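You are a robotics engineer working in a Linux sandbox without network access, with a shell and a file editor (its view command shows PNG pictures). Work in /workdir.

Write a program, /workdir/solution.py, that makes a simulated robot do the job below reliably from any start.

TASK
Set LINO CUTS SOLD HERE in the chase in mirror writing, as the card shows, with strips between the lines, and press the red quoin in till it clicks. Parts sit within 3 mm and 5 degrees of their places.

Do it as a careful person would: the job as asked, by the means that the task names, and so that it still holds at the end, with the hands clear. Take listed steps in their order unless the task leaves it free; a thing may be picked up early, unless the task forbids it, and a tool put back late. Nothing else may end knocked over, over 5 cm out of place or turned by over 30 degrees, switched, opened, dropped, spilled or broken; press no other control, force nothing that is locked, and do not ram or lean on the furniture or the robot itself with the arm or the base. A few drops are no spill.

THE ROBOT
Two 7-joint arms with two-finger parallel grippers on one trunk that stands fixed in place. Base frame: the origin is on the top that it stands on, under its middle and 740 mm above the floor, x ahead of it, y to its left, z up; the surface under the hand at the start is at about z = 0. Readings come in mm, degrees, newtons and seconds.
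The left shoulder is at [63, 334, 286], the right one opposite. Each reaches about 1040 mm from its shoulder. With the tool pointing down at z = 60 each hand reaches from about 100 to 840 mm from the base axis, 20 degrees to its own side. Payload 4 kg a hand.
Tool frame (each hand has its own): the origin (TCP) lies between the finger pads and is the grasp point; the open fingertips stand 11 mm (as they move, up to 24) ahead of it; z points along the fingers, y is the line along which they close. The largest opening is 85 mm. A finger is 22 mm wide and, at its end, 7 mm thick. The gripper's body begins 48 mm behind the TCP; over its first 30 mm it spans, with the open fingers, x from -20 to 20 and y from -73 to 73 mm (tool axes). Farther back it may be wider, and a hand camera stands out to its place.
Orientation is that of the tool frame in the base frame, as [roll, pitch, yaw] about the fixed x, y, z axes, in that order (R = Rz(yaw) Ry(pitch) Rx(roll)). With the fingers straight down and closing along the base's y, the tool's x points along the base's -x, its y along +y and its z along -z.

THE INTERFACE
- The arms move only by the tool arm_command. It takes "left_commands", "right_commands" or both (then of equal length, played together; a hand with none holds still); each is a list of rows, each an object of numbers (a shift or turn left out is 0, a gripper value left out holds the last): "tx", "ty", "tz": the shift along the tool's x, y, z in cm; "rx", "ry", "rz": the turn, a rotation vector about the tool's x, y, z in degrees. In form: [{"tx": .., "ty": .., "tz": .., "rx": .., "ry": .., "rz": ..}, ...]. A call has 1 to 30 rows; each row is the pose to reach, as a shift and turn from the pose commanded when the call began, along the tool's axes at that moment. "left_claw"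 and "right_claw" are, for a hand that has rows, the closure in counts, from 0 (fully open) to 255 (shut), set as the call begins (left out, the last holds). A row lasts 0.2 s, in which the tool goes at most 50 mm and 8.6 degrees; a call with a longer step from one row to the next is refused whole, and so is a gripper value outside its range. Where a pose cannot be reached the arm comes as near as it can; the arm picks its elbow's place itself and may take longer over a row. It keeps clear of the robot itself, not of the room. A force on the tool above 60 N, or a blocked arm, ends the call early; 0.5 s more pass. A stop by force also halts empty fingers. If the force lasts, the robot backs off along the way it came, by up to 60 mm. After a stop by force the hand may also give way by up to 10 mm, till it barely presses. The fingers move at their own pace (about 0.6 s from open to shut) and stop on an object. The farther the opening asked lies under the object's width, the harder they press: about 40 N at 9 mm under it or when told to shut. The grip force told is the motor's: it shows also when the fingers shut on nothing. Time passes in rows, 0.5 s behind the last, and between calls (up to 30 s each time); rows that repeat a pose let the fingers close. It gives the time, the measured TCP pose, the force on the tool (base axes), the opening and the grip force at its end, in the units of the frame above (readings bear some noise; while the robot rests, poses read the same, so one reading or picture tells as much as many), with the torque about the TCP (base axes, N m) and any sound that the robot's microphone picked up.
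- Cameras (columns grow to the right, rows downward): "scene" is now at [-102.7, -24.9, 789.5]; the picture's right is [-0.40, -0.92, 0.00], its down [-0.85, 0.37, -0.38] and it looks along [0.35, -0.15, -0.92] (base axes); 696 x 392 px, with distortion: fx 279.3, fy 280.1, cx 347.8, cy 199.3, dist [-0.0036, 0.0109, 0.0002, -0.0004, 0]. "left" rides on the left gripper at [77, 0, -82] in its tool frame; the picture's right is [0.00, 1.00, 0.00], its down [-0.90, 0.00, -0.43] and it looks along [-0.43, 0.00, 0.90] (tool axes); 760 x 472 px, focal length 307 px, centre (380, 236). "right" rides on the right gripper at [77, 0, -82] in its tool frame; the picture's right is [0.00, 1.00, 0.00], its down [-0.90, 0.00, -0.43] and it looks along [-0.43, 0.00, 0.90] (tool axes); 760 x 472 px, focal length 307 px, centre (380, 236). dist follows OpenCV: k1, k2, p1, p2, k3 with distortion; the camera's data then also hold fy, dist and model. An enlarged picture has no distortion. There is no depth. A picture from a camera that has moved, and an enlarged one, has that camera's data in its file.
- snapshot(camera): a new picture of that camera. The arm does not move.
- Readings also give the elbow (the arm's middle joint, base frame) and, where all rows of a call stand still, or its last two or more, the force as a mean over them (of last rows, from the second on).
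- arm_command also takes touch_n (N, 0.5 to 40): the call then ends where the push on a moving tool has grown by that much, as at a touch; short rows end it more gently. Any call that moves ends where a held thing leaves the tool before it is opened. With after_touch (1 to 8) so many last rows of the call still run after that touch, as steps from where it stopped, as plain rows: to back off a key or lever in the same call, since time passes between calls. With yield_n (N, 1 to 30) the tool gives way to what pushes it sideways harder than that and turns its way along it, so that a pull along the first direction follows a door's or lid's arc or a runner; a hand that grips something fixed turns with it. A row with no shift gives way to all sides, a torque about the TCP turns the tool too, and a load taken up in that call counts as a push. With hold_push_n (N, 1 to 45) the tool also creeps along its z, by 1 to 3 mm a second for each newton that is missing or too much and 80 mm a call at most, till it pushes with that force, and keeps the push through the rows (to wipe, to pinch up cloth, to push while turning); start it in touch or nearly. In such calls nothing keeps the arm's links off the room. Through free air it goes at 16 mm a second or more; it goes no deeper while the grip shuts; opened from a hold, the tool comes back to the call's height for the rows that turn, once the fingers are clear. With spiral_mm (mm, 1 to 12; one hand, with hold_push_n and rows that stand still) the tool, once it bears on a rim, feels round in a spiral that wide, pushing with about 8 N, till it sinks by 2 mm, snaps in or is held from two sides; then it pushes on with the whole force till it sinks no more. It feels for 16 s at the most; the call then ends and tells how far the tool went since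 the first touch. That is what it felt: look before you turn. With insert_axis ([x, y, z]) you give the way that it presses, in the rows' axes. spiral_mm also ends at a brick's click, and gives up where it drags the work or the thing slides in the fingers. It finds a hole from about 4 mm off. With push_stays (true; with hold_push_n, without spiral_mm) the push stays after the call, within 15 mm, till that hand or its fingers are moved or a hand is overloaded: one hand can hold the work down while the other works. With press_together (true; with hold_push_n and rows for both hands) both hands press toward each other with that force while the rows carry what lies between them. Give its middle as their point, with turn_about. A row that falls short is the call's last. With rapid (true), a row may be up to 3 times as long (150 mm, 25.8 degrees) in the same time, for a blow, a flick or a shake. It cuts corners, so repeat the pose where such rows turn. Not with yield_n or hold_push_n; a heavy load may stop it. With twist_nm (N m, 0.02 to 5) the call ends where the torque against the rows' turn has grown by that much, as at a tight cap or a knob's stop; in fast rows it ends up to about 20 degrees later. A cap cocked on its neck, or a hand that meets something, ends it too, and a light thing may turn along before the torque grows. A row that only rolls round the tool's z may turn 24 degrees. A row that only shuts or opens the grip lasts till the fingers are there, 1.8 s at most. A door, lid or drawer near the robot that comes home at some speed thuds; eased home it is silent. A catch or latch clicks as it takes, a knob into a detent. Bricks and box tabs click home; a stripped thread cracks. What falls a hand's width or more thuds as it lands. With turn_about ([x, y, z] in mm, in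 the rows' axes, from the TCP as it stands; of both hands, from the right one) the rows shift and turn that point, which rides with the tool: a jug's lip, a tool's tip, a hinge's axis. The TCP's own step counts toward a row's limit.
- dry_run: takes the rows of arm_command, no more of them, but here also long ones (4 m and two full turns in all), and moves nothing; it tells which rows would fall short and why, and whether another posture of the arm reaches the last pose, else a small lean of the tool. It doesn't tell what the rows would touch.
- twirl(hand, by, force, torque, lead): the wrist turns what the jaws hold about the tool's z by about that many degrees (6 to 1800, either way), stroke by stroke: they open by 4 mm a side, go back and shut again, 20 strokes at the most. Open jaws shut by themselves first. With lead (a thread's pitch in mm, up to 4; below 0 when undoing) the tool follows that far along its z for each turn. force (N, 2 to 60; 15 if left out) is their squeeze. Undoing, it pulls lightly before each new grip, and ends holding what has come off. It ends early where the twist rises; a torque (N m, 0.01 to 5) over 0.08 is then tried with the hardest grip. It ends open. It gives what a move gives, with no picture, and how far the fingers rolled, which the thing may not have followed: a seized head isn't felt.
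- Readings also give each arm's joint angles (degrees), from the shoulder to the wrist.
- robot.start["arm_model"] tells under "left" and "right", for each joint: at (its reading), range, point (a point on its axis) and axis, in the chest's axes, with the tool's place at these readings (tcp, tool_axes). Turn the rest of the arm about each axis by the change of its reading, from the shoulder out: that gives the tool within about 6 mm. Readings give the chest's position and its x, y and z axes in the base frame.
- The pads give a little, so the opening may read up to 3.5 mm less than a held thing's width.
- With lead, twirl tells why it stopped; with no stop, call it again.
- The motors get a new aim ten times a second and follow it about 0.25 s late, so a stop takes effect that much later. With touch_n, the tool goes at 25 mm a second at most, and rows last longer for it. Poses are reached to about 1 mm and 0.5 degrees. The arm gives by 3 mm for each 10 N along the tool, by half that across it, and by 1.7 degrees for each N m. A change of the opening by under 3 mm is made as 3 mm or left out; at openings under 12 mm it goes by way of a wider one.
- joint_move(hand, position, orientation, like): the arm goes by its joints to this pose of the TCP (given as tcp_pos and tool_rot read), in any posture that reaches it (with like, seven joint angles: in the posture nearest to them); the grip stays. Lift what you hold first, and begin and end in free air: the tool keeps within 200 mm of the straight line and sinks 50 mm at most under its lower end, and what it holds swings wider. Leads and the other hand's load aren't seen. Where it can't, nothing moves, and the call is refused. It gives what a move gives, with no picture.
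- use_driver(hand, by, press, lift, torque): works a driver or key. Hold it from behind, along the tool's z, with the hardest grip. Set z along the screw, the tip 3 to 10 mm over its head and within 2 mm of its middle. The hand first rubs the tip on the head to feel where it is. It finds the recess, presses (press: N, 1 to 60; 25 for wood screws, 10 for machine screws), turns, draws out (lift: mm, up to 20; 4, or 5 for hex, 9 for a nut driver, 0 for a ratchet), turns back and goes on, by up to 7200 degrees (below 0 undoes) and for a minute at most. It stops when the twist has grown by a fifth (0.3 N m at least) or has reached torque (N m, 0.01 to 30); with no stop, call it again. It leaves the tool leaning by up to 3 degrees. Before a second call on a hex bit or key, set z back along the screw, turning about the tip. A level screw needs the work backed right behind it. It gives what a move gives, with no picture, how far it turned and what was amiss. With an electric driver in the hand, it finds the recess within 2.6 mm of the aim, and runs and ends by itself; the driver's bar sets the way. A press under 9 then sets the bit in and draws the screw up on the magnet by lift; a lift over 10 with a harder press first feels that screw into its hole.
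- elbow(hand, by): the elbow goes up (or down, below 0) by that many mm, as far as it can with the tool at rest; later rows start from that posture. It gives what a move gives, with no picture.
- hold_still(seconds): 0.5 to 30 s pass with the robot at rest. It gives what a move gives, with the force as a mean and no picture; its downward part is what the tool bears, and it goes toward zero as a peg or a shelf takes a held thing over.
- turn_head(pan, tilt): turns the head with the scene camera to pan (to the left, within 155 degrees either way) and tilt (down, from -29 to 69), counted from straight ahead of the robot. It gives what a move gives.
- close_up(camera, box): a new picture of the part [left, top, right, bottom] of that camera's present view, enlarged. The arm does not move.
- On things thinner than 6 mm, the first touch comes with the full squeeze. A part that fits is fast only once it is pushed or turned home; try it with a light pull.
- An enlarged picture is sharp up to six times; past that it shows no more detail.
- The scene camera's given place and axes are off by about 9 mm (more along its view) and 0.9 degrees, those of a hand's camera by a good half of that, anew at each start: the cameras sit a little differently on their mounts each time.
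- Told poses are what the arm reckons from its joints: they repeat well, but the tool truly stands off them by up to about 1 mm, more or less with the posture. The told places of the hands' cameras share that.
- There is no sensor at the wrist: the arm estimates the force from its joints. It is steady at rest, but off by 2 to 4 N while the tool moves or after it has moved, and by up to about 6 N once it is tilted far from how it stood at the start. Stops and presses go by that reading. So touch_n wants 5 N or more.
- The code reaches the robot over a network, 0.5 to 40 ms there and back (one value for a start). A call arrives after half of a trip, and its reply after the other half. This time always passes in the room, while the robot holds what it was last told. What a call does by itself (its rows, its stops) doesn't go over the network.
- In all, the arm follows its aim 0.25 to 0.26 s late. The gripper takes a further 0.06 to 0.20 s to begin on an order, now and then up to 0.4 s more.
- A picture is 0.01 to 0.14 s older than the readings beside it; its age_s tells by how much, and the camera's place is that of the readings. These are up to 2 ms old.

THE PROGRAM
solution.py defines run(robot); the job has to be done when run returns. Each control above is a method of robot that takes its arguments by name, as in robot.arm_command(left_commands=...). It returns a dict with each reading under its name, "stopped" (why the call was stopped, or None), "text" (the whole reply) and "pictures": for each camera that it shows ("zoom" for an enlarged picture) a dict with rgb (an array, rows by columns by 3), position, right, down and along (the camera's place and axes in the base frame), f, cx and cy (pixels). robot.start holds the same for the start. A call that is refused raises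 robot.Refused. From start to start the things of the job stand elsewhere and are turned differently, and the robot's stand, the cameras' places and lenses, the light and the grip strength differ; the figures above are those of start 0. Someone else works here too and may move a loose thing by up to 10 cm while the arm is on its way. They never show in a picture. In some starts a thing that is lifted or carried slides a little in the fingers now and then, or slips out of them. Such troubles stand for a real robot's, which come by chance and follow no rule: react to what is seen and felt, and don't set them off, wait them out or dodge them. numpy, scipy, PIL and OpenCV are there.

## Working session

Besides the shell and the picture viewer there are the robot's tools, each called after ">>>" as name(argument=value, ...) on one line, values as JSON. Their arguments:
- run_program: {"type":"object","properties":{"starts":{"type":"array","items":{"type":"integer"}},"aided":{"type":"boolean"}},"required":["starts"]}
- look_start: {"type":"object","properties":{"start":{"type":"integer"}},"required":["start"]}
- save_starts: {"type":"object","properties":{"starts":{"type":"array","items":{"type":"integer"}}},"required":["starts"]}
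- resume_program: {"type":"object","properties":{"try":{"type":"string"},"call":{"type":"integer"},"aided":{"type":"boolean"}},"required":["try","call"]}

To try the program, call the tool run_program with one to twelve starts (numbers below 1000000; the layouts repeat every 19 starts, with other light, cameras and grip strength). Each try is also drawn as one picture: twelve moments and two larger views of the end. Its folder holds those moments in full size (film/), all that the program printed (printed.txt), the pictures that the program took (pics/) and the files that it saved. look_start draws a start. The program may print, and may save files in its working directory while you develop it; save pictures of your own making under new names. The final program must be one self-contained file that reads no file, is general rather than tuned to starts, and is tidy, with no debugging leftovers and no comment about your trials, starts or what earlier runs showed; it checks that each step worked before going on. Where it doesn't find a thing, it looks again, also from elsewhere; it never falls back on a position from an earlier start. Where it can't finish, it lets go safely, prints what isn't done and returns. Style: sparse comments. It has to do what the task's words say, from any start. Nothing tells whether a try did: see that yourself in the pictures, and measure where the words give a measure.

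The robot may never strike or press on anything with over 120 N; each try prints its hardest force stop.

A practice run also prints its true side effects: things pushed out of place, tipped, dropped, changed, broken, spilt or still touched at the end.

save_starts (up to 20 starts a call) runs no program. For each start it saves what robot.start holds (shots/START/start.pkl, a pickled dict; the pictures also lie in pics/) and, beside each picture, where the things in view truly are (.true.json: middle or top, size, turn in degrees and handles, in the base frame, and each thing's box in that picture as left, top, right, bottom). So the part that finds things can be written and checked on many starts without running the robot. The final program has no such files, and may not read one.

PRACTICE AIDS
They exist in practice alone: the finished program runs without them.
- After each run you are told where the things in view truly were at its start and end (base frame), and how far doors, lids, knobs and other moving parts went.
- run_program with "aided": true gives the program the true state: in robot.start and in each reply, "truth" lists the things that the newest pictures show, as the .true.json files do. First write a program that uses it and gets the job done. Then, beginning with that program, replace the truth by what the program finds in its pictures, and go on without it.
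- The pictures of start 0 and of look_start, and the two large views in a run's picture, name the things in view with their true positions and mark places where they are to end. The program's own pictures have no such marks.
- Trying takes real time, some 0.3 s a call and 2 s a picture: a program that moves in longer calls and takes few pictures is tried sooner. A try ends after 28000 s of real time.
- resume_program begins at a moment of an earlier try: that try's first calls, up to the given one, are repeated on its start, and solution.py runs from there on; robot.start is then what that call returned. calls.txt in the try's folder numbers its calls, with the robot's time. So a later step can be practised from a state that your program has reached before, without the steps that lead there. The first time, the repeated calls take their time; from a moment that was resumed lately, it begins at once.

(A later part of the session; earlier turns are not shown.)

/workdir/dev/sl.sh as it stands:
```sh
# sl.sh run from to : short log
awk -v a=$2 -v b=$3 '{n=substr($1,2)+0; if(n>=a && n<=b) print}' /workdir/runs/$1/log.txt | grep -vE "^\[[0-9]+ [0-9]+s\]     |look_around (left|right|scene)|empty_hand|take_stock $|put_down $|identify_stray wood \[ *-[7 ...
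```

>>> run_program(starts=[4,7,8,13,14,20,3,15,16,17,2,5], aided=true)

```text
start 4: the program ran to its end; ended at 1147 s after 739 calls; force stops 0; side effects: none; picture: runs/026_start4/film.png
truly, at the start (base frame, mm): type chase middle [281.0, -199.0, 9.0], turned -84.0 degrees; letter l block middle [275.0, -497.0, 12.0], turned -170.0 degrees; letter i block middle [236.0, -311.0, 12.0], turned -159.0 degrees; letter n block middle [195.0, -55.0, 12.0], turned 144.0 degrees; letter o block middle [412.0, -449.0, 12.0], turned -82.0 degrees; spacing strip middle [376.0, -40.0, 6.0], turned -101.0 degrees; letter c block middle [97.0, -7.0, 12.0], turned 1.0 degrees; letter u block middle [285.0, -82.0, 12.0], turned -117.0 degrees; letter t block middle [425.0, -314.0, 12.0], turned 56.0 degrees; letter s block middle [272.0, 120.0, 12.0], turned 13.0 degrees; spacing strip middle [351.0, 142.0, 6.0], turned -76.0 degrees; letter s block middle [150.0, 171.0, 12.0], turned 81.0 degrees; letter o block middle [380.0, -525.0, 12.0], turned 176.0 degrees; letter l block middle [265.0, -574.0, 12.0], turned 140.0 degrees; letter d block middle [288.0, -341.0, 12.0], turned -129.0 degrees; spacing strip middle [344.0, -344.0, 6.0], turned -81.0 degrees
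truly, at the end (base frame, mm): type chase middle [281.0, -199.0, 9.0], turned -84.0 degrees; letter l block middle [275.0, -497.0, 12.0], turned -170.0 degrees; letter i block middle [347.0, -211.0, 18.0], turned 96.0 degrees; letter n block middle [344.0, -187.0, 18.0], turned -84.0 degrees; letter o block middle [412.0, -449.0, 12.0], turned -82.0 degrees; spacing strip middle [322.0, -195.0, 12.0], turned 96.0 degrees; letter c block middle [269.0, -300.0, 15.0], turned 24.0 degrees; letter u block middle [285.0, -82.0, 12.0], turned -117.0 degrees; letter t block middle [425.0, -314.0, 12.0], turned 56.0 degrees; letter s block middle [272.0, 120.0, 12.0], turned 13.0 degrees; spacing strip middle [351.0, 142.0, 6.0], turned -76.0 degrees; letter s block middle [150.0, 171.0, 12.0], turned 81.0 degrees; letter o block middle [341.0, -157.0, 18.0], turned -84.0 degrees; letter l block middle [349.0, -231.0, 18.0], turned -84.0 degrees; letter d block middle [288.0, -342.0, 12.0], turned -127.0 degrees; spacing strip middle [344.0, -344.0, 6.0], turned -81.0 degrees
Trying again: (injected) C dropped.
Not done: too many tries have failed. Not in place: C, U, T, S, strip, S, O, L, D, strip, H, E, R, E, quoin.
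calls 739, 964 s

start 7: the program ran to its end; ended at 1432 s after 760 calls; force stops 0; side effects: none; picture: runs/026_start7/film.png
truly, at the start (base frame, mm): type chase middle [253.0, 98.0, 9.0], turned -78.0 degrees; letter l block middle [238.0, -163.0, 12.0], turned -136.0 degrees; letter i block middle [424.0, -273.0, 12.0], turned 108.0 degrees; letter n block middle [324.0, 426.0, 12.0], turned 88.0 degrees; letter o block middle [180.0, -72.0, 12.0], turned -166.0 degrees; spacing strip middle [433.0, 179.0, 6.0], turned -99.0 degrees; letter c block middle [459.0, 272.0, 12.0], turned -162.0 degrees; letter u block middle [169.0, 296.0, 12.0], turned -116.0 degrees; letter t block middle [380.0, -166.0, 12.0], turned 132.0 degrees; letter s block middle [285.0, 247.0, 12.0], turned -130.0 degrees; spacing strip middle [382.0, 413.0, 6.0], turned -71.0 degrees; letter s block middle [225.0, 342.0, 12.0], turned -12.0 degrees; letter o block middle [53.0, -167.0, 12.0], turned 123.0 degrees; letter l block middle [351.0, 260.0, 12.0], turned -104.0 degrees; letter d block middle [116.0, -101.0, 12.0], turned -128.0 degrees; spacing strip middle [428.0, 0.0, 6.0], turned -92.0 degrees
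truly, at the end (base frame, mm): type chase middle [202.0, 130.0, 9.0], turned -78.0 degrees; letter l block middle [272.0, 106.0, 18.0], turned -78.0 degrees; letter i block middle [268.0, 126.0, 18.0], turned -78.0 degrees; letter n block middle [263.0, 149.0, 18.0], turned -78.0 degrees; letter o block middle [257.0, 179.0, 18.0], turned -78.0 degrees; spacing strip middle [197.0, 129.0, 12.0], turned -78.0 degrees; letter c block middle [227.0, 97.0, 18.0], turned -78.0 degrees; letter u block middle [222.0, 123.0, 18.0], turned -78.0 degrees; letter t block middle [216.0, 149.0, 18.0], turned -78.0 degrees; letter s block middle [211.0, 172.0, 18.0], turned 102.0 degrees; spacing strip middle [152.0, 119.0, 12.0], turned -78.0 degrees; letter s block middle [183.0, 86.0, 18.0], turned 102.0 degrees; letter o block middle [177.0, 111.0, 18.0], turned -78.0 degrees; letter l block middle [172.0, 136.0, 18.0], turned -78.0 degrees; letter d block middle [167.0, 160.0, 18.0], turned -78.0 degrees; spacing strip middle [242.0, 139.0, 12.0], turned 102.0 degrees
Trying again: the chase was moved while it was measured.
Trying again: (injected) L dropped.
Trying again: (injected) S dropped.
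Trying again: (injected) E dropped.
Not done: no hand can get at the E. Not in place: E, R, E, quoin.
calls 760, 1313 s

start 8: the program ran to its end; ended at 1745 s after 918 calls; force stops 0; side effects: none; picture: runs/026_start8/film.png
truly, at the start (base frame, mm): type chase middle [300.0, -138.0, 9.0], turned -88.0 degrees; letter i block middle [545.0, -381.0, 12.0], turned 59.0 degrees; letter n block middle [159.0, 141.0, 12.0], turned 72.0 degrees; letter o block middle [499.0, -328.0, 12.0], turned -75.0 degrees; spacing strip middle [414.0, 2.0, 6.0], turned -94.0 degrees; letter c block middle [140.0, 41.0, 12.0], turned 157.0 degrees; letter u block middle [357.0, -13.0, 12.0], turned 77.0 degrees; letter t block middle [189.0, -435.0, 12.0], turned 53.0 degrees; letter s block middle [334.0, 277.0, 12.0], turned -144.0 degrees; spacing strip middle [409.0, 138.0, 6.0], turned -80.0 degrees; letter s block middle [200.0, -254.0, 12.0], turned 92.0 degrees; letter o block middle [75.0, -232.0, 12.0], turned 12.0 degrees; letter l block middle [443.0, -297.0, 12.0], turned 91.0 degrees; letter d block middle [368.0, -371.0, 12.0], turned 24.0 degrees; spacing strip middle [260.0, -358.0, 6.0], turned -76.0 degrees; letter h block middle [313.0, -253.0, 12.0], turned 137.0 degrees
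truly, at the end (base frame, mm): type chase middle [300.0, -138.0, 9.0], turned -88.0 degrees; letter l block middle [272.0, -127.0, 18.0], turned -88.0 degrees; letter i block middle [365.0, -154.0, 18.0], turned 92.0 degrees; letter n block middle [364.0, -130.0, 18.0], turned -88.0 degrees; letter o block middle [273.0, -153.0, 18.0], turned -88.0 degrees; spacing strip middle [296.0, -138.0, 12.0], turned -88.0 degrees; letter c block middle [320.0, -175.0, 18.0], turned -88.0 degrees; letter u block middle [319.0, -149.0, 18.0], turned -88.0 degrees; letter t block middle [318.0, -122.0, 18.0], turned -88.0 degrees; letter s block middle [274.0, -178.0, 18.0], turned -88.0 degrees; spacing strip middle [342.0, -137.0, 12.0], turned 92.0 degrees; letter s block middle [318.0, -99.0, 18.0], turned 92.0 degrees; letter o block middle [364.0, -100.0, 18.0], turned -88.0 degrees; letter l block middle [366.0, -174.0, 18.0], turned -88.0 degrees; letter d block middle [272.0, -102.0, 18.0], turned -88.0 degrees; spacing strip middle [250.0, -140.0, 12.0], turned -88.0 degrees
Trying again: (injected) I dropped.
Trying again: (injected) O dropped.
Trying again: (injected) strip dropped.
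Trying again: (injected) R dropped.
Done: the lines are set and the quoin has clicked in.
calls 918, 1542 s

start 13: the program ran to its end; ended at 1523 s after 906 calls; force stops 0; side effects: none; picture: runs/026_start13/film.png
truly, at the start (base frame, mm): type chase middle [444.0, -205.0, 9.0], turned -42.0 degrees; letter l block middle [217.0, -173.0, 12.0], turned -28.0 degrees; letter i block middle [600.0, -241.0, 12.0], turned 96.0 degrees; letter n block middle [205.0, -44.0, 12.0], turned -153.0 degrees; letter o block middle [401.0, -525.0, 12.0], turned -80.0 degrees; spacing strip middle [291.0, -46.0, 6.0], turned -41.0 degrees; letter c block middle [198.0, -355.0, 12.0], turned 169.0 degrees; letter u block middle [293.0, 38.0, 12.0], turned -3.0 degrees; letter t block middle [466.0, -333.0, 12.0], turned -63.0 degrees; letter s block middle [362.0, -107.0, 12.0], turned 15.0 degrees; spacing strip middle [261.0, 109.0, 6.0], turned -169.0 degrees; letter s block middle [276.0, -353.0, 12.0], turned -32.0 degrees; letter o block middle [684.0, -566.0, 12.0], turned -132.0 degrees; letter l block middle [595.0, -592.0, 12.0], turned -78.0 degrees; letter d block middle [513.0, -517.0, 12.0], turned 50.0 degrees; spacing strip middle [583.0, -300.0, 6.0], turned -43.0 degrees
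truly, at the end (base frame, mm): type chase middle [444.0, -205.0, 9.0], turned -42.0 degrees; letter l block middle [417.0, -218.0, 18.0], turned -41.0 degrees; letter i block middle [500.0, -169.0, 18.0], turned -42.0 degrees; letter n block middle [482.0, -153.0, 18.0], turned -42.0 degrees; letter o block middle [459.0, -133.0, 18.0], turned 138.0 degrees; spacing strip middle [410.0, -243.0, 12.0], turned -41.0 degrees; letter c block middle [485.0, -216.0, 18.0], turned -41.0 degrees; letter u block middle [465.0, -199.0, 18.0], turned -41.0 degrees; letter t block middle [445.0, -181.0, 18.0], turned -41.0 degrees; letter s block middle [427.0, -166.0, 18.0], turned 138.0 degrees; spacing strip middle [441.0, -209.0, 12.0], turned 139.0 degrees; letter s block middle [455.0, -252.0, 18.0], turned 139.0 degrees; letter o block middle [436.0, -235.0, 18.0], turned 139.0 degrees; letter l block middle [515.0, -182.0, 18.0], turned -42.0 degrees; letter d block middle [398.0, -201.0, 18.0], turned -41.0 degrees; spacing strip middle [472.0, -174.0, 12.0], turned 138.0 degrees
Trying again: (injected) N dropped.
Trying again: (injected) C dropped.
Trying again: (injected) T dropped.
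Trying again: (injected) S dropped.
Done: the lines are set and the quoin has clicked in.
calls 906, 1369 s

start 14: the program ran to its end; ended at 1512 s after 771 calls; force stops 0; side effects: none; picture: runs/026_start14/film.png
truly, at the start (base frame, mm): type chase middle [266.0, 150.0, 9.0], turned -90.0 degrees; letter l block middle [180.0, -117.0, 12.0], turned 114.0 degrees; letter i block middle [235.0, -120.0, 12.0], turned 131.0 degrees; letter n block middle [317.0, 390.0, 12.0], turned 147.0 degrees; letter o block middle [256.0, -242.0, 12.0], turned 110.0 degrees; spacing strip middle [324.0, 280.0, 6.0], turned -124.0 degrees; letter c block middle [200.0, -8.0, 12.0], turned 73.0 degrees; letter u block middle [281.0, 551.0, 12.0], turned 129.0 degrees; letter t block middle [398.0, -146.0, 12.0], turned 96.0 degrees; letter s block middle [419.0, 318.0, 12.0], turned 125.0 degrees; spacing strip middle [322.0, 467.0, 6.0], turned 145.0 degrees; letter s block middle [239.0, 262.0, 12.0], turned 155.0 degrees; letter o block middle [228.0, 40.0, 12.0], turned -82.0 degrees; letter l block middle [114.0, -24.0, 12.0], turned -99.0 degrees; letter d block middle [154.0, -181.0, 12.0], turned 83.0 degrees; spacing strip middle [278.0, -36.0, 6.0], turned -98.0 degrees
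truly, at the end (base frame, mm): type chase middle [267.0, 150.0, 9.0], turned -90.0 degrees; letter l block middle [331.0, 111.0, 18.0], turned -90.0 degrees; letter i block middle [331.0, 131.0, 18.0], turned -90.0 degrees; letter n block middle [331.0, 155.0, 18.0], turned -90.0 degrees; letter o block middle [239.0, 136.0, 18.0], turned -90.0 degrees; spacing strip middle [308.0, 150.0, 12.0], turned -90.0 degrees; letter c block middle [285.0, 112.0, 18.0], turned -90.0 degrees; letter u block middle [285.0, 138.0, 18.0], turned -90.0 degrees; letter t block middle [285.0, 165.0, 18.0], turned -90.0 degrees; letter s block middle [239.0, 111.0, 18.0], turned -90.0 degrees; spacing strip middle [216.0, 150.0, 12.0], turned -90.0 degrees; letter s block middle [285.0, 189.0, 18.0], turned -90.0 degrees; letter o block middle [331.0, 186.0, 18.0], turned 90.0 degrees; letter l block middle [239.0, 162.0, 18.0], turned -90.0 degrees; letter d block middle [239.0, 187.0, 18.0], turned -90.0 degrees; spacing strip middle [262.0, 150.0, 12.0], turned 90.0 degrees
Trying again: (injected) I dropped.
Trying again: (injected) O dropped.
Trying again: (injected) S dropped.
Trying again: (injected) strip dropped.
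Done: the lines are set and the quoin has clicked in.
calls 771, 1348 s

start 20: the program ran to its end; ended at 535 s after 285 calls; force stops 0; side effects: none; picture: runs/026_start20/film.png
truly, at the start (base frame, mm): type chase middle [323.0, 96.0, 9.0], turned 91.0 degrees; letter l block middle [227.0, 324.0, 12.0], turned 35.0 degrees; letter i block middle [433.0, -51.0, 12.0], turned -5.0 degrees; letter n block middle [425.0, 336.0, 12.0], turned 13.0 degrees; letter o block middle [212.0, -244.0, 12.0], turned 71.0 degrees; spacing strip middle [347.0, 273.0, 6.0], turned -112.0 degrees; letter c block middle [65.0, 203.0, 12.0], turned 103.0 degrees; letter u block middle [425.0, 419.0, 12.0], turned 140.0 degrees; letter t block middle [160.0, 127.0, 12.0], turned -85.0 degrees; letter s block middle [148.0, 226.0, 12.0], turned 73.0 degrees; spacing strip middle [355.0, 432.0, 6.0], turned -75.0 degrees; letter s block middle [197.0, -3.0, 12.0], turned -165.0 degrees; letter o block middle [145.0, -20.0, 12.0], turned -158.0 degrees; letter l block middle [458.0, -120.0, 12.0], turned -24.0 degrees; letter d block middle [435.0, -210.0, 12.0], turned -37.0 degrees; spacing strip middle [335.0, -63.0, 6.0], turned -100.0 degrees
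truly, at the end (base frame, mm): type chase middle [323.0, 96.0, 9.0], turned 91.0 degrees; letter l block middle [258.0, 133.0, 18.0], turned 91.0 degrees; letter i block middle [258.0, 113.0, 18.0], turned -89.0 degrees; letter n block middle [258.0, 89.0, 18.0], turned -89.0 degrees; letter o block middle [212.0, -244.0, 12.0], turned 71.0 degrees; spacing strip middle [331.0, 192.0, 16.0], turned -131.0 degrees; letter c block middle [65.0, 203.0, 12.0], turned 103.0 degrees; letter u block middle [425.0, 419.0, 12.0], turned 140.0 degrees; letter t block middle [160.0, 127.0, 12.0], turned -85.0 degrees; letter s block middle [148.0, 226.0, 12.0], turned 73.0 degrees; spacing strip middle [355.0, 432.0, 6.0], turned -75.0 degrees; letter s block middle [197.0, -3.0, 12.0], turned -165.0 degrees; letter o block middle [259.0, 59.0, 18.0], turned -89.0 degrees; letter l block middle [458.0, -120.0, 12.0], turned -24.0 degrees; letter d block middle [435.0, -210.0, 12.0], turned -37.0 degrees; spacing strip middle [282.0, 95.0, 12.0], turned -89.0 degrees
Trying again: (injected) strip dropped.
Trying again: the strip met something on its way in.
Trying again: the strip met something on its way in.
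Not done: no hand reaches the place of the C. Not in place: C, U, T, S, strip, S, O, L, D, strip, H, E, R, E, quoin.
calls 285, 491 s

start 3: the program ran to its end; ended at 1995 s after 1039 calls; force stops 0; side effects: none; picture: runs/026_start3/film.png
truly, at the start (base frame, mm): type chase middle [329.0, -248.0, 9.0], turned -90.0 degrees; letter n block middle [147.0, -66.0, 12.0], turned 152.0 degrees; letter o block middle [435.0, -381.0, 12.0], turned -89.0 degrees; spacing strip middle [420.0, -92.0, 6.0], turned 97.0 degrees; letter c block middle [331.0, -117.0, 12.0], turned 22.0 degrees; letter u block middle [176.0, 75.0, 12.0], turned -164.0 degrees; letter t block middle [88.0, -618.0, 12.0], turned 79.0 degrees; letter s block middle [186.0, 6.0, 12.0], turned -165.0 degrees; spacing strip middle [376.0, 38.0, 6.0], turned -120.0 degrees; letter s block middle [113.0, -178.0, 12.0], turned -134.0 degrees; letter o block middle [244.0, -430.0, 12.0], turned -86.0 degrees; letter d block middle [347.0, -506.0, 12.0], turned -78.0 degrees; spacing strip middle [287.0, -353.0, 6.0], turned -163.0 degrees; letter h block middle [149.0, -283.0, 12.0], turned -88.0 degrees; letter r block middle [252.0, -82.0, 12.0], turned -62.0 degrees; letter e block middle [459.0, 98.0, 12.0], turned -126.0 degrees
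truly, at the end (base frame, mm): type chase middle [329.0, -248.0, 9.0], turned -90.0 degrees; letter l block middle [301.0, -236.0, 18.0], turned -90.0 degrees; letter i block middle [393.0, -266.0, 18.0], turned 90.0 degrees; letter n block middle [393.0, -242.0, 18.0], turned 90.0 degrees; letter o block middle [393.0, -211.0, 18.0], turned 90.0 degrees; spacing strip middle [370.0, -248.0, 12.0], turned 90.0 degrees; letter c block middle [348.0, -286.0, 18.0], turned -90.0 degrees; letter u block middle [347.0, -259.0, 18.0], turned -90.0 degrees; letter t block middle [347.0, -233.0, 18.0], turned -90.0 degrees; letter s block middle [347.0, -209.0, 18.0], turned -90.0 degrees; spacing strip middle [324.0, -248.0, 12.0], turned -90.0 degrees; letter s block middle [302.0, -287.0, 18.0], turned 90.0 degrees; letter o block middle [301.0, -262.0, 18.0], turned -90.0 degrees; letter l block middle [394.0, -286.0, 18.0], turned -90.0 degrees; letter d block middle [301.0, -211.0, 18.0], turned -90.0 degrees; spacing strip middle [278.0, -249.0, 12.0], turned 90.0 degrees
Trying again: (injected) N dropped.
Trying again: (injected) strip dropped.
Trying again: (injected) R dropped.
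Trying again: (injected) E dropped.
Done: the lines are set and the quoin has clicked in.
calls 1039, 1752 s

start 15: the program ran to its end; ended at 1835 s after 1012 calls; force stops 0; side effects: none; picture: runs/026_start15/film.png
truly, at the start (base frame, mm): type chase middle [340.0, -153.0, 9.0], turned -90.0 degrees; letter i block middle [226.0, -257.0, 12.0], turned -148.0 degrees; letter n block middle [266.0, 2.0, 12.0], turned 138.0 degrees; letter o block middle [248.0, -376.0, 12.0], turned -44.0 degrees; spacing strip middle [361.0, 31.0, 6.0], turned -102.0 degrees; letter c block middle [119.0, -127.0, 12.0], turned 79.0 degrees; letter u block middle [223.0, 61.0, 12.0], turned -102.0 degrees; letter t block middle [444.0, -273.0, 12.0], turned -120.0 degrees; letter s block middle [174.0, 134.0, 12.0], turned 152.0 degrees; spacing strip middle [382.0, 175.0, 6.0], turned 60.0 degrees; letter s block middle [205.0, 257.0, 12.0], turned -124.0 degrees; letter o block middle [331.0, -567.0, 12.0], turned 122.0 degrees; letter l block middle [457.0, -52.0, 12.0], turned -48.0 degrees; letter d block middle [345.0, -263.0, 12.0], turned 19.0 degrees; spacing strip middle [393.0, -289.0, 6.0], turned -93.0 degrees; letter h block middle [442.0, 36.0, 12.0], turned 80.0 degrees
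truly, at the end (base frame, mm): type chase middle [340.0, -153.0, 9.0], turned -90.0 degrees; letter l block middle [313.0, -142.0, 18.0], turned -90.0 degrees; letter i block middle [405.0, -172.0, 18.0], turned -90.0 degrees; letter n block middle [404.0, -148.0, 18.0], turned -90.0 degrees; letter o block middle [313.0, -168.0, 18.0], turned 90.0 degrees; spacing strip middle [381.0, -154.0, 12.0], turned 90.0 degrees; letter c block middle [359.0, -191.0, 18.0], turned -90.0 degrees; letter u block middle [359.0, -165.0, 18.0], turned -90.0 degrees; letter t block middle [358.0, -138.0, 18.0], turned -90.0 degrees; letter s block middle [313.0, -193.0, 18.0], turned 90.0 degrees; spacing strip middle [336.0, -154.0, 12.0], turned -90.0 degrees; letter s block middle [358.0, -115.0, 18.0], turned 90.0 degrees; letter o block middle [404.0, -118.0, 18.0], turned -90.0 degrees; letter l block middle [405.0, -192.0, 18.0], turned -90.0 degrees; letter d block middle [312.0, -117.0, 18.0], turned -90.0 degrees; spacing strip middle [290.0, -154.0, 12.0], turned 90.0 degrees
Trying again: (injected) U dropped.
Trying again: the U slipped out of the fingers.
Trying again: the S slipped out of the fingers.
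Trying again: (injected) L dropped.
Trying again: the E slipped out of the fingers.
Trying again: (injected) quoin dropped.
Not done: no hand can get at the quoin. Not in place: quoin.
calls 1012, 1635 s

start 16: the program ran to its end; ended at 1533 s after 813 calls; force stops 0; side effects: none; picture: runs/026_start16/film.png
truly, at the start (base frame, mm): type chase middle [321.0, 138.0, 9.0], turned -97.0 degrees; letter l block middle [190.0, -42.0, 12.0], turned 82.0 degrees; letter i block middle [230.0, -139.0, 12.0], turned 22.0 degrees; letter n block middle [288.0, 293.0, 12.0], turned 9.0 degrees; letter o block middle [315.0, -339.0, 12.0], turned 2.0 degrees; spacing strip middle [360.0, 318.0, 6.0], turned -100.0 degrees; letter c block middle [307.0, 464.0, 12.0], turned -170.0 degrees; letter u block middle [459.0, 261.0, 12.0], turned -40.0 degrees; letter t block middle [188.0, -193.0, 12.0], turned -129.0 degrees; spacing strip middle [437.0, 434.0, 6.0], turned 55.0 degrees; letter s block middle [321.0, 403.0, 12.0], turned -71.0 degrees; letter o block middle [117.0, -139.0, 12.0], turned -111.0 degrees; letter l block middle [285.0, -31.0, 12.0], turned -18.0 degrees; letter d block middle [370.0, -292.0, 12.0], turned -179.0 degrees; spacing strip middle [432.0, -38.0, 6.0], turned 177.0 degrees; letter h block middle [234.0, 363.0, 12.0], turned -91.0 degrees
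truly, at the end (base frame, mm): type chase middle [321.0, 138.0, 9.0], turned -97.0 degrees; letter l block middle [295.0, 153.0, 18.0], turned -97.0 degrees; letter i block middle [383.0, 112.0, 18.0], turned -97.0 degrees; letter n block middle [385.0, 136.0, 18.0], turned -97.0 degrees; letter o block middle [292.0, 127.0, 18.0], turned -97.0 degrees; spacing strip middle [270.0, 144.0, 12.0], turned 83.0 degrees; letter c block middle [335.0, 98.0, 18.0], turned -97.0 degrees; letter u block middle [338.0, 125.0, 18.0], turned -97.0 degrees; letter t block middle [341.0, 151.0, 18.0], turned -97.0 degrees; letter s block middle [289.0, 102.0, 18.0], turned -97.0 degrees; spacing strip middle [316.0, 138.0, 12.0], turned -97.0 degrees; letter s block middle [343.0, 175.0, 18.0], turned 83.0 degrees; letter o block middle [389.0, 166.0, 18.0], turned 83.0 degrees; letter l block middle [380.0, 93.0, 18.0], turned -97.0 degrees; letter d block middle [298.0, 178.0, 18.0], turned -97.0 degrees; spacing strip middle [362.0, 133.0, 12.0], turned -97.0 degrees
Trying again: (injected) L dropped.
Trying again: (injected) O dropped.
Trying again: (injected) O dropped.
Trying again: (injected) strip dropped.
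Done: the lines are set and the quoin has clicked in.
calls 813, 1403 s

start 17: the program ran to its end; ended at 877 s after 441 calls; force stops 0; side effects: none; picture: runs/026_start17/film.png
truly, at the start (base frame, mm): type chase middle [500.0, 16.0, 9.0], turned 0.0 degrees; letter l block middle [734.0, 116.0, 12.0], turned 24.0 degrees; letter i block middle [816.0, -104.0, 12.0], turned 167.0 degrees; letter n block middle [237.0, 188.0, 12.0], turned -61.0 degrees; letter o block middle [628.0, -135.0, 12.0], turned -157.0 degrees; spacing strip middle [363.0, 97.0, 6.0], turned 10.0 degrees; letter c block middle [322.0, -243.0, 12.0], turned 109.0 degrees; letter u block middle [156.0, -78.0, 12.0], turned -80.0 degrees; letter t block middle [933.0, -63.0, 12.0], turned 95.0 degrees; letter s block middle [252.0, 111.0, 12.0], turned 151.0 degrees; spacing strip middle [246.0, -26.0, 6.0], turned -69.0 degrees; letter s block middle [507.0, -205.0, 12.0], turned 21.0 degrees; letter o block middle [681.0, -36.0, 12.0], turned -80.0 degrees; letter l block middle [344.0, -161.0, 12.0], turned 46.0 degrees; letter d block middle [747.0, -63.0, 12.0], turned -102.0 degrees; spacing strip middle [630.0, 58.0, 6.0], turned -31.0 degrees
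truly, at the end (base frame, mm): type chase middle [500.0, 16.0, 9.0], turned 0.0 degrees; letter l block middle [734.0, 116.0, 12.0], turned 24.0 degrees; letter i block middle [376.0, 0.0, 12.0], turned -120.0 degrees; letter n block middle [237.0, 188.0, 12.0], turned -61.0 degrees; letter o block middle [628.0, -135.0, 12.0], turned -157.0 degrees; spacing strip middle [363.0, 97.0, 6.0], turned 10.0 degrees; letter c block middle [322.0, -243.0, 12.0], turned 109.0 degrees; letter u block middle [156.0, -78.0, 12.0], turned -80.0 degrees; letter t block middle [933.0, -63.0, 12.0], turned 95.0 degrees; letter s block middle [252.0, 111.0, 12.0], turned 151.0 degrees; spacing strip middle [246.0, -26.0, 6.0], turned -69.0 degrees; letter s block middle [507.0, -205.0, 12.0], turned 21.0 degrees; letter o block middle [681.0, -36.0, 12.0], turned -80.0 degrees; letter l block middle [539.0, 80.0, 18.0], turned 0.0 degrees; letter d block middle [747.0, -63.0, 12.0], turned -102.0 degrees; spacing strip middle [630.0, 58.0, 6.0], turned -31.0 degrees
Trying again: (injected) I dropped.
Not done: too many tries have failed. Not in place: I, N, O, strip, C, U, T, S, strip, S, O, L, D, strip, H, E, R, E, quoin.
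calls 441, 711 s

start 2: the program ran to its end; ended at 1804 s after 1025 calls; force stops 0; side effects: none; picture: runs/026_start2/film.png
truly, at the start (base frame, mm): type chase middle [507.0, 3.0, 9.0], turned -1.0 degrees; letter l block middle [632.0, 167.0, 12.0], turned 145.0 degrees; letter i block middle [713.0, -114.0, 12.0], turned -79.0 degrees; letter n block middle [344.0, -52.0, 12.0], turned -114.0 degrees; letter o block middle [734.0, -189.0, 12.0], turned 120.0 degrees; spacing strip middle [367.0, 68.0, 6.0], turned 11.0 degrees; letter c block middle [371.0, 144.0, 12.0], turned 125.0 degrees; letter u block middle [366.0, 9.0, 12.0], turned 147.0 degrees; letter t block middle [662.0, -155.0, 12.0], turned -171.0 degrees; letter s block middle [270.0, -6.0, 12.0], turned 120.0 degrees; spacing strip middle [156.0, 107.0, 6.0], turned 136.0 degrees; letter s block middle [238.0, -74.0, 12.0], turned -12.0 degrees; letter o block middle [892.0, 84.0, 12.0], turned 157.0 degrees; letter l block middle [788.0, 1.0, 12.0], turned 15.0 degrees; letter d block middle [644.0, 24.0, 12.0], turned 34.0 degrees; spacing strip middle [647.0, 91.0, 6.0], turned 19.0 degrees
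truly, at the end (base frame, mm): type chase middle [507.0, 3.0, 9.0], turned -1.0 degrees; letter l block middle [547.0, 66.0, 18.0], turned -1.0 degrees; letter i block middle [527.0, 67.0, 18.0], turned -1.0 degrees; letter n block middle [503.0, 67.0, 18.0], turned 179.0 degrees; letter o block middle [472.0, 68.0, 18.0], turned -1.0 degrees; spacing strip middle [508.0, 44.0, 12.0], turned -1.0 degrees; letter c block middle [545.0, 20.0, 18.0], turned -1.0 degrees; letter u block middle [519.0, 21.0, 18.0], turned -1.0 degrees; letter t block middle [492.0, 21.0, 18.0], turned -1.0 degrees; letter s block middle [469.0, 22.0, 18.0], turned 179.0 degrees; spacing strip middle [507.0, -2.0, 12.0], turned -1.0 degrees; letter s block middle [546.0, -26.0, 18.0], turned 179.0 degrees; letter o block middle [521.0, -25.0, 18.0], turned 179.0 degrees; letter l block middle [495.0, -25.0, 18.0], turned -1.0 degrees; letter d block middle [470.0, -24.0, 18.0], turned -1.0 degrees; spacing strip middle [506.0, -48.0, 12.0], turned -1.0 degrees
Trying again: (injected) I dropped.
Trying again: the fingers met something on their way down to the I.
Trying again: the fingers did not close squarely on the I.
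Trying again: the fingers did not close squarely on the I.
Trying again: (injected) O dropped.
Trying again: (injected) L dropped.
Trying again: (injected) strip dropped.
Done: the lines are set and the quoin has clicked in.
calls 1025, 1622 s

start 5: the program ran to its end; ended at 1891 s after 980 calls; force stops 0; side effects: none; picture: runs/026_start5/film.png
truly, at the start (base frame, mm): type chase middle [326.0, -312.0, 9.0], turned -94.0 degrees; letter l block middle [245.0, -458.0, 12.0], turned 52.0 degrees; letter n block middle [257.0, -3.0, 12.0], turned 76.0 degrees; letter o block middle [448.0, -457.0, 12.0], turned -44.0 degrees; spacing strip middle [411.0, -139.0, 6.0], turned 52.0 degrees; letter c block middle [115.0, -32.0, 12.0], turned -60.0 degrees; letter u block middle [251.0, -176.0, 12.0], turned 84.0 degrees; letter s block middle [241.0, 69.0, 12.0], turned -89.0 degrees; spacing strip middle [399.0, 43.0, 6.0], turned 132.0 degrees; letter s block middle [347.0, -40.0, 12.0], turned 68.0 degrees; letter o block middle [439.0, -513.0, 12.0], turned 58.0 degrees; letter l block middle [466.0, -587.0, 12.0], turned 79.0 degrees; spacing strip middle [379.0, -451.0, 6.0], turned -85.0 degrees; letter h block middle [315.0, -427.0, 12.0], turned 3.0 degrees; letter e block middle [356.0, -680.0, 12.0], turned 130.0 degrees; letter r block middle [458.0, -48.0, 12.0], turned -166.0 degrees
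truly, at the end (base frame, mm): type chase middle [326.0, -313.0, 9.0], turned -94.0 degrees; letter l block middle [388.0, -355.0, 18.0], turned -94.0 degrees; letter i block middle [389.0, -335.0, 18.0], turned 86.0 degrees; letter n block middle [391.0, -311.0, 18.0], turned -94.0 degrees; letter o block middle [298.0, -325.0, 18.0], turned 86.0 degrees; spacing strip middle [322.0, -313.0, 12.0], turned -94.0 degrees; letter c block middle [342.0, -352.0, 18.0], turned -94.0 degrees; letter u block middle [344.0, -325.0, 18.0], turned -94.0 degrees; letter t block middle [346.0, -299.0, 18.0], turned -94.0 degrees; letter s block middle [296.0, -350.0, 18.0], turned 86.0 degrees; spacing strip middle [367.0, -316.0, 12.0], turned -94.0 degrees; letter s block middle [347.0, -275.0, 18.0], turned -94.0 degrees; letter o block middle [393.0, -281.0, 18.0], turned -94.0 degrees; letter l block middle [299.0, -299.0, 18.0], turned -94.0 degrees; letter d block middle [301.0, -274.0, 18.0], turned -94.0 degrees; spacing strip middle [276.0, -310.0, 12.0], turned -94.0 degrees
Trying again: (injected) I dropped.
Trying again: (injected) strip dropped.
Trying again: (injected) H dropped.
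Trying again: (injected) E dropped.
Done: the lines are set and the quoin has clicked in.
calls 980, 1733 s
```

```bash
cd /workdir; echo == 4; bash dev/sl.sh 026_start4 205 420 170 | head -60; echo == 17; grep -n DROP runs/026_start17/log.txt; bash dev/sl.sh 026_start17 110 260 170 | head -60
```

```text
== 4
206 put_down -> [200. -75. 0. 0.] slant 0
206 approach left C [200. -75. 0. 0.] tool [199. -75. 37. 180. 0. 0.] open 54
208 approach -> True [200.6 -75.7 0. 0.5] slant 0.0
211 place C
212 HELD first C [ 0.03 -0.27 0. 0. -0. 0.24] [0.85]
219 DROP C 50 [82.1 16.8 48.5 42.2]
219 PRINT Trying again: (injected) C dropped.
224 identify_stray wood [ 273. -304.5 12. ]
224 identify_stray -> C [ 265.2 -291.1 15. -156. ] slant 90.0
224 look_around -> 15 C(265,-291,-156,z15,s90) unclear []
227 SET strip [0. 0. 0.] 0 
229 look_around -> 15 C(265,-291,-156,z15,s90) unclear [[-81.0, -514.0]]
229 take_stock -> done 5
229 TRUTH letter c block [269.0, -300.0, 15.0] 24.0 [99. -6. 15.]
229 survey C [ 269.25 -300.2 15. ] slant 90
239 survey -> C [ 268.82 -298.54 15. ] slant 90 z [ 0.37 -0.93 0. ]
239 fetch C
245 approach right C [ 265.1 -289.3 15. 22. ] tool [ 274. -311. 36. 112. 28. 11.] open 49
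257 identify_stray wood [ 267. -301.5 12. ]
257 identify_stray -> C [ 264.7 -288.8 15. 22. ] slant 90.0
257 identify_stray strip [ 165. -169.5 12. ]
257 look_around -> 15 C(265,-289,22,z15,s90) unclear [[165.0, -170.0]]
257 approach -> False [ 265.1 -289.3 15. 22. ] slant 90.0
257 survey C [ 268.49 -298.09 15. ] slant 90
281 survey -> C [ 267.92 -298.51 15. ] slant 90 z [ 0.41 -0.91 0. ]
281 fetch C
285 approach right C [ 263.8 -289.4 15. 24. ] tool [ 275. -316. 32. 114. 41. 18.] open 49
297 identify_stray wood [ 267. -298.5 12. ]
297 identify_stray -> C [ 264.8 -286.8 15. 20. ] slant 90.0
297 identify_stray wood [441. -22.5 12. ]
297 identify_stray wood [354. 43.5 12. ]
297 identify_stray wood [282. 52.5 12. ]
297 identify_stray wood [342. 82.5 12. ]
297 identify_stray wood [459. 97.5 12. ]
297 identify_stray strip [ 165. -178.5 12. ]
297 look_around -> 15 C(265,-287,20,z15,s90) unclear [[441.0, -22.0], [354.0, 44.0], [282.0, 52.0], [342.0, 82.0], [459.0, 98.0], [165.0, -178.0]]
297 approach -> False [ 263.8 -289.4 15. 24. ] slant 90.0
297 survey C [ 268.25 -296.2 15. ] slant 90
320 survey -> C [ 267.68 -298.64 15. ] slant 90 z [ 0.41 -0.91 0. ]
320 fetch C
324 approach right C [ 263.6 -289.5 15. 24. ] tool [ 275. -316. 32. 114. 41. 18.] open 49
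335 identify_stray wood [ 267. -301.5 12. ]
335 identify_stray -> C [ 265.1 -287.7 15. 20. ] slant 90.0
335 identify_stray wood [441. -19.5 12. ]
335 identify_stray wood [354. 46.5 12. ]
335 identify_stray wood [285. 55.5 12. ]
335 identify_stray wood [459. 97.5 12. ]
335 identify_stray strip [ 162. -172.5 12. ]
335 look_around -> 15 C(265,-288,20,z15,s90) unclear [[441.0, -20.0], [354.0, 46.0], [285.0, 56.0], [459.0, 98.0], [162.0, -172.0]]
335 approach -> False [ 263.6 -289.5 15. 24. ] slant 90.0
335 survey C [ 268.49 -297.09 15. ] slant 90
357 survey -> C [ 267.92 -298.54 15. ] slant 90 z [ 0.41 -0.91 0. ]
357 fetch C
361 approach right C [ 263.9 -289.4 15. 24. ] tool [ 276. -316. 32. 114. 41. 18.] open 49
372 identify_stray wood [ 267. -298.5 12. ]
372 identify_stray -> C [ 262.6 -288.4 15. 28. ] slant 90.0
372 identify_stray wood [441. -19.5 12. ]
372 identify_stray wood [354. 43.5 12. ]
372 identify_stray wood [285. 55.5 12. ]
372 identify_stray wood [339. 91.5 12. ]
== 17
93:[101 169s] DROP I 62 [ 27.6 128.   48.9 -28.2]
115 SET L [-0.24 0.24 0.44] 0.66 
116 look_around -> 19 I(545,123,32,z26,s90) unclear []
116 take_stock -> done 1
116 TRUTH letter i block [559.0, 128.0, 17.0] 170.0 [ 58. 128. 17.]
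116 survey I [553.65 128.32 26. ] slant 90
126 survey -> I [558.29 128.25 18.25] slant 145 z [-0.21 -0.53 -0.82]
126 fetch I
130 approach right I [560.4 133.6 26.5 168.5] tool [ 560. 121. 45. -102. 12. 5.] open 40
133 approach -> True [560.4 134.6 26.5 168.5] slant 145.2
155 put_down -> [ 375. -0. 23. -120.] slant 180
155 fetch I
171 approach right I [ 375. -0. 23. -120.] tool [360. 9. 29. 150. -23. -39.] open 40
203 identify_stray wood [712. 111. 12.]
203 look_around -> 18 unclear [[712.0, 111.0]]
203 approach -> False [ 375. -0. 23. -120.] slant 180.0
203 search ['I']
215 identify_stray wood [376. 3. 12.]
215 identify_stray -> I [376. 2. 23. 58.] slant 180.0
215 identify_stray wood [781. 270. 12.]
215 look_around -> 19 I(376,2,58,z23,s180) unclear [[781.0, 270.0]]
215 survey I [376. 2. 13.] slant 180
228 survey -> quoin [768.92 178.68 6. ] slant 0 z [-0. -0. 1.]
228 search ['I']
235 identify_stray wood [376. 3. 12.]
235 identify_stray -> I [376. 2. 23. 58.] slant 180.0
235 identify_stray wood [784. 273. 12.]
235 look_around -> 19 I(376,2,58,z23,s180) unclear [[784.0, 273.0]]
235 survey I [376. 2. 13.] slant 180
249 survey -> quoin [768.92 178.68 6. ] slant 0 z [-0. -0. 1.]
249 search ['I']
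255 identify_stray wood [376. 3. 12.]
255 identify_stray -> I [376. 2. 23. 58.] slant 180.0
255 look_around -> 19 I(376,2,58,z23,s180) unclear []
255 survey I [376. 2. 13.] slant 180
```

```bash
cd /workdir; echo == 20; bash dev/sl.sh 026_start20 170 290 190 | head -70; echo == 7; bash dev/sl.sh 026_start7 715 770 190 | head -40; echo == 15; bash dev/sl.sh 026_start15 960 1020 190 | head -40
```

```text
== 20
173 DROP strip 84 [ 76.4 17.1 42.3 -10.3]
173 PRINT Trying again: (injected) strip dropped.
179 identify_stray wood [327. 210.5 12. ]
179 identify_stray strip [324. 144.5 12. ]
179 identify_stray -> strip [318.2 166.9 20.3 78.6] slant 16.8
179 look_around -> 16 quoin(356,-311,34,z11,s90) strip(318,167,79,z20,s17) unclear [[327.0, 210.0]]
182 SET L [-0.48 0.61 0.57] 0.54 
182 SET I [-0.1 0.63 -0.05] 0.93 
182 SET N [-0.25 0.35 -0.11] 0.94 
182 SET O [-0.39 0.11 -0.57] 0.91 
184 identify_stray strip [312. 147.5 12. ]
184 look_around -> 16 quoin(356,-311,34,z11,s90) strip(318,167,79,z20,s17) unclear [[312.0, 148.0]]
184 take_stock -> done 4
184 TRUTH spacing strip [320.0, 169.0, 21.0] -101.0 [73. 19. 21.]
184 TRUTH spacing strip [355.0, 432.0, 6.0] -75.0 [336. -17. 6.]
184 TRUTH spacing strip [335.0, -63.0, 6.0] -100.0 [-159. 4. 6.]
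184 approach right strip [332.8 -63.8 0. 79.4] tool [ 333. -64. 29. -101. 0. 0.] open 40
187 approach -> True [334.7 -63.6 0. 79.5] slant 0.0
190 place strip
191 HELD first strip [-0.06 1.24 0. 0. 0. -1.24] [0.73]
197 HELD later strip [-0.11 0.12 0.09 0.05 0.32 0.29] [0.9, 0.9, 0.82, 0.82, 0.66, 0.48, 0.37, 0.36]
201 PRINT Trying again: the strip met something on its way in.
211 put_down -> [375. -50. 0. -90.] slant 0
219 identify_stray wood [360. -68.5 12. ]
219 identify_stray wood [348. 219.5 12. ]
219 identify_stray strip [318. 153.5 12. ]
219 look_around -> 16 quoin(356,-311,34,z11,s90) strip(318,167,79,z20,s17) unclear [[360.0, -68.0], [348.0, 220.0], [318.0, 154.0]]
222 SET L [-0.33 0.34 1.02] 0.61 
222 SET I [0.16 0.42 0.26] 0.93 
222 SET N [-0.06 0.14 0.15] 0.93 
222 SET O [-0.25 0.1 -0.31] 0.92 
223 look_around -> 16 quoin(356,-311,34,z11,s90) strip(318,167,79,z20,s17) unclear []
223 take_stock -> done 4
223 approach right strip [375. -50. 0. -90.] tool [375. -50. 29. 90. 0. 0.] open 40
226 approach -> True [374.3 -52. 0. -90.2] slant 0.0
229 place strip
230 HELD first strip [-0.17 1.1 0. 0. 0. -0.52] [0.73]
237 HELD later strip [ 0.02 0.04 0.21 0.05 0.22 -0.02] [0.92, 0.92, 0.83, 0.83, 0.82, 0.67, 0.39, 0.38]
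241 PRINT Trying again: the strip met something on its way in.
251 put_down -> [375. -50. 0. 180.] slant 0
257 identify_stray wood [360. 225.5 12. ]
257 identify_stray wood [351. 417.5 12. ]
257 look_around -> 16 quoin(356,-311,34,z11,s90) strip(318,167,79,z20,s17) unclear [[360.0, 226.0], [351.0, 418.0]]
262 SET L [-0.27 0.11 0.59] 0.69 
262 SET I [-0.02 -0.72 0.14] 0.93 
262 SET N [-0.24 0.02 0.1 ] 0.96 
262 SET O [-0.42 -0.1 -0.51] 0.93 
263 look_around -> 16 quoin(356,-311,34,z11,s90) strip(318,167,79,z20,s17) unclear []
263 take_stock -> done 4
263 approach right strip [370.8 -50.1 -0. 179.6] tool [371. -50. 29. -0. -0. -0.] open 40
265 approach -> True [373.3 -49.5 0. 179.5] slant 0.0
268 place strip
269 HELD first strip [-0.11 1.34 0. 0. 0. -0.97] [0.73]
273 HELD later strip [ 0.02 -0.07 0.27 0.03 0.06 0.12] [0.97, 0.97, 0.97, 0.88, 0.79, 0.48, 0.36, 0.36]
282 SET strip [ 0. 0. -0.] 0 
285 PRINT Not done: no hand reaches the place of the C. Not in place: C, U, T, S, strip, S, O, L, D, strip, H, E, R, E, quoin.
== 7
717 identify_stray wood [117. 105. 12.]
717 identify_stray -> E [111.7 94.6 15. 8. ] slant 90.0
717 look_around -> 4 quoin(357,-320,-8,z11,s90) E(112,95,8,z15,s90) unclear [[-84.0, 66.0], [-81.0, 108.0], [-84.0, 153.0], [-81.0, 192.0], [-84.0, 240.0], [-81.0, 279.0], [-84.0, 318.0]]
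717 take_stock -> done 16
717 survey E [110.26 104.52 15. ] slant 90
736 survey -> E [115.28 105.55 21. ] slant 90 z [-0.17 0.98 0. ]
736 fetch E
749 approach left E [ 117. 95.7 21. -170. ] tool [116. 101. 45. 100. 15. 3.] open 47
753 approach -> False [ 115.3 96.6 21. -174. ] slant 90.0
753 fetch E
756 fetch E
757 fetch E
758 fetch E
759 fetch E
760 PRINT Not done: no hand can get at the E. Not in place: E, R, E, quoin.
== 15
965 put_down -> [225. 0. 0. -30.] slant 0
965 approach left quoin [225. 0. 0. -30.] tool [225. 0. 48. 150. 0. 0.] open 36
975 approach -> True [224.8 -0.2 0. -29.4] slant 0.0
978 place quoin
979 HELD first quoin [ 0.31 0.1 0. -0. 0. 0.48] [0.39]
983 DROP quoin 49 [ -11.2 -120. 42.2 14.8]
983 PRINT Trying again: (injected) quoin dropped.
988 identify_stray quoin [ 198. -177. 12.]
988 identify_stray -> quoin [ 244. -154. 11. -90.] slant 90.0
988 identify_stray quoin [ 177. -114. 12.]
988 look_around -> 1 quoin(244,-154,-90,z11,s90) unclear [[177.0, -114.0]]
991 SET H [ 0.04 -1.04 -0.19] 0.94 
991 SET E [-0.18 -0.97 -0.07] 0.99 
991 SET R [-0.33 -0.94 -0.22] 0.94 
991 SET E [-0.63 -0.71 -0.04] 0.91 
994 identify_stray quoin [ 234. -177. 12.]
994 SET quoin [0. 0. 0.] 0 NO
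994 identify_stray quoin [ 192. -165. 12.]
994 identify_stray -> quoin [ 177. -148. 0. 106.] slant 0.0
994 identify_stray quoin [ 234. -123. 12.]
994 look_around -> 1 unclear [[234.0, -177.0], [234.0, -123.0]]
994 take_stock -> done 19
994 survey quoin [ 177. -148. 6.] slant 0
1004 survey -> quoin [ 238.99 -153.84 6.5 ] slant 107 z [-0.96 -0.01 -0.29]
1004 fetch quoin
1009 fetch quoin
1010 fetch quoin
1011 fetch quoin
1012 PRINT Not done: no hand can get at the quoin. Not in place: quoin.
```

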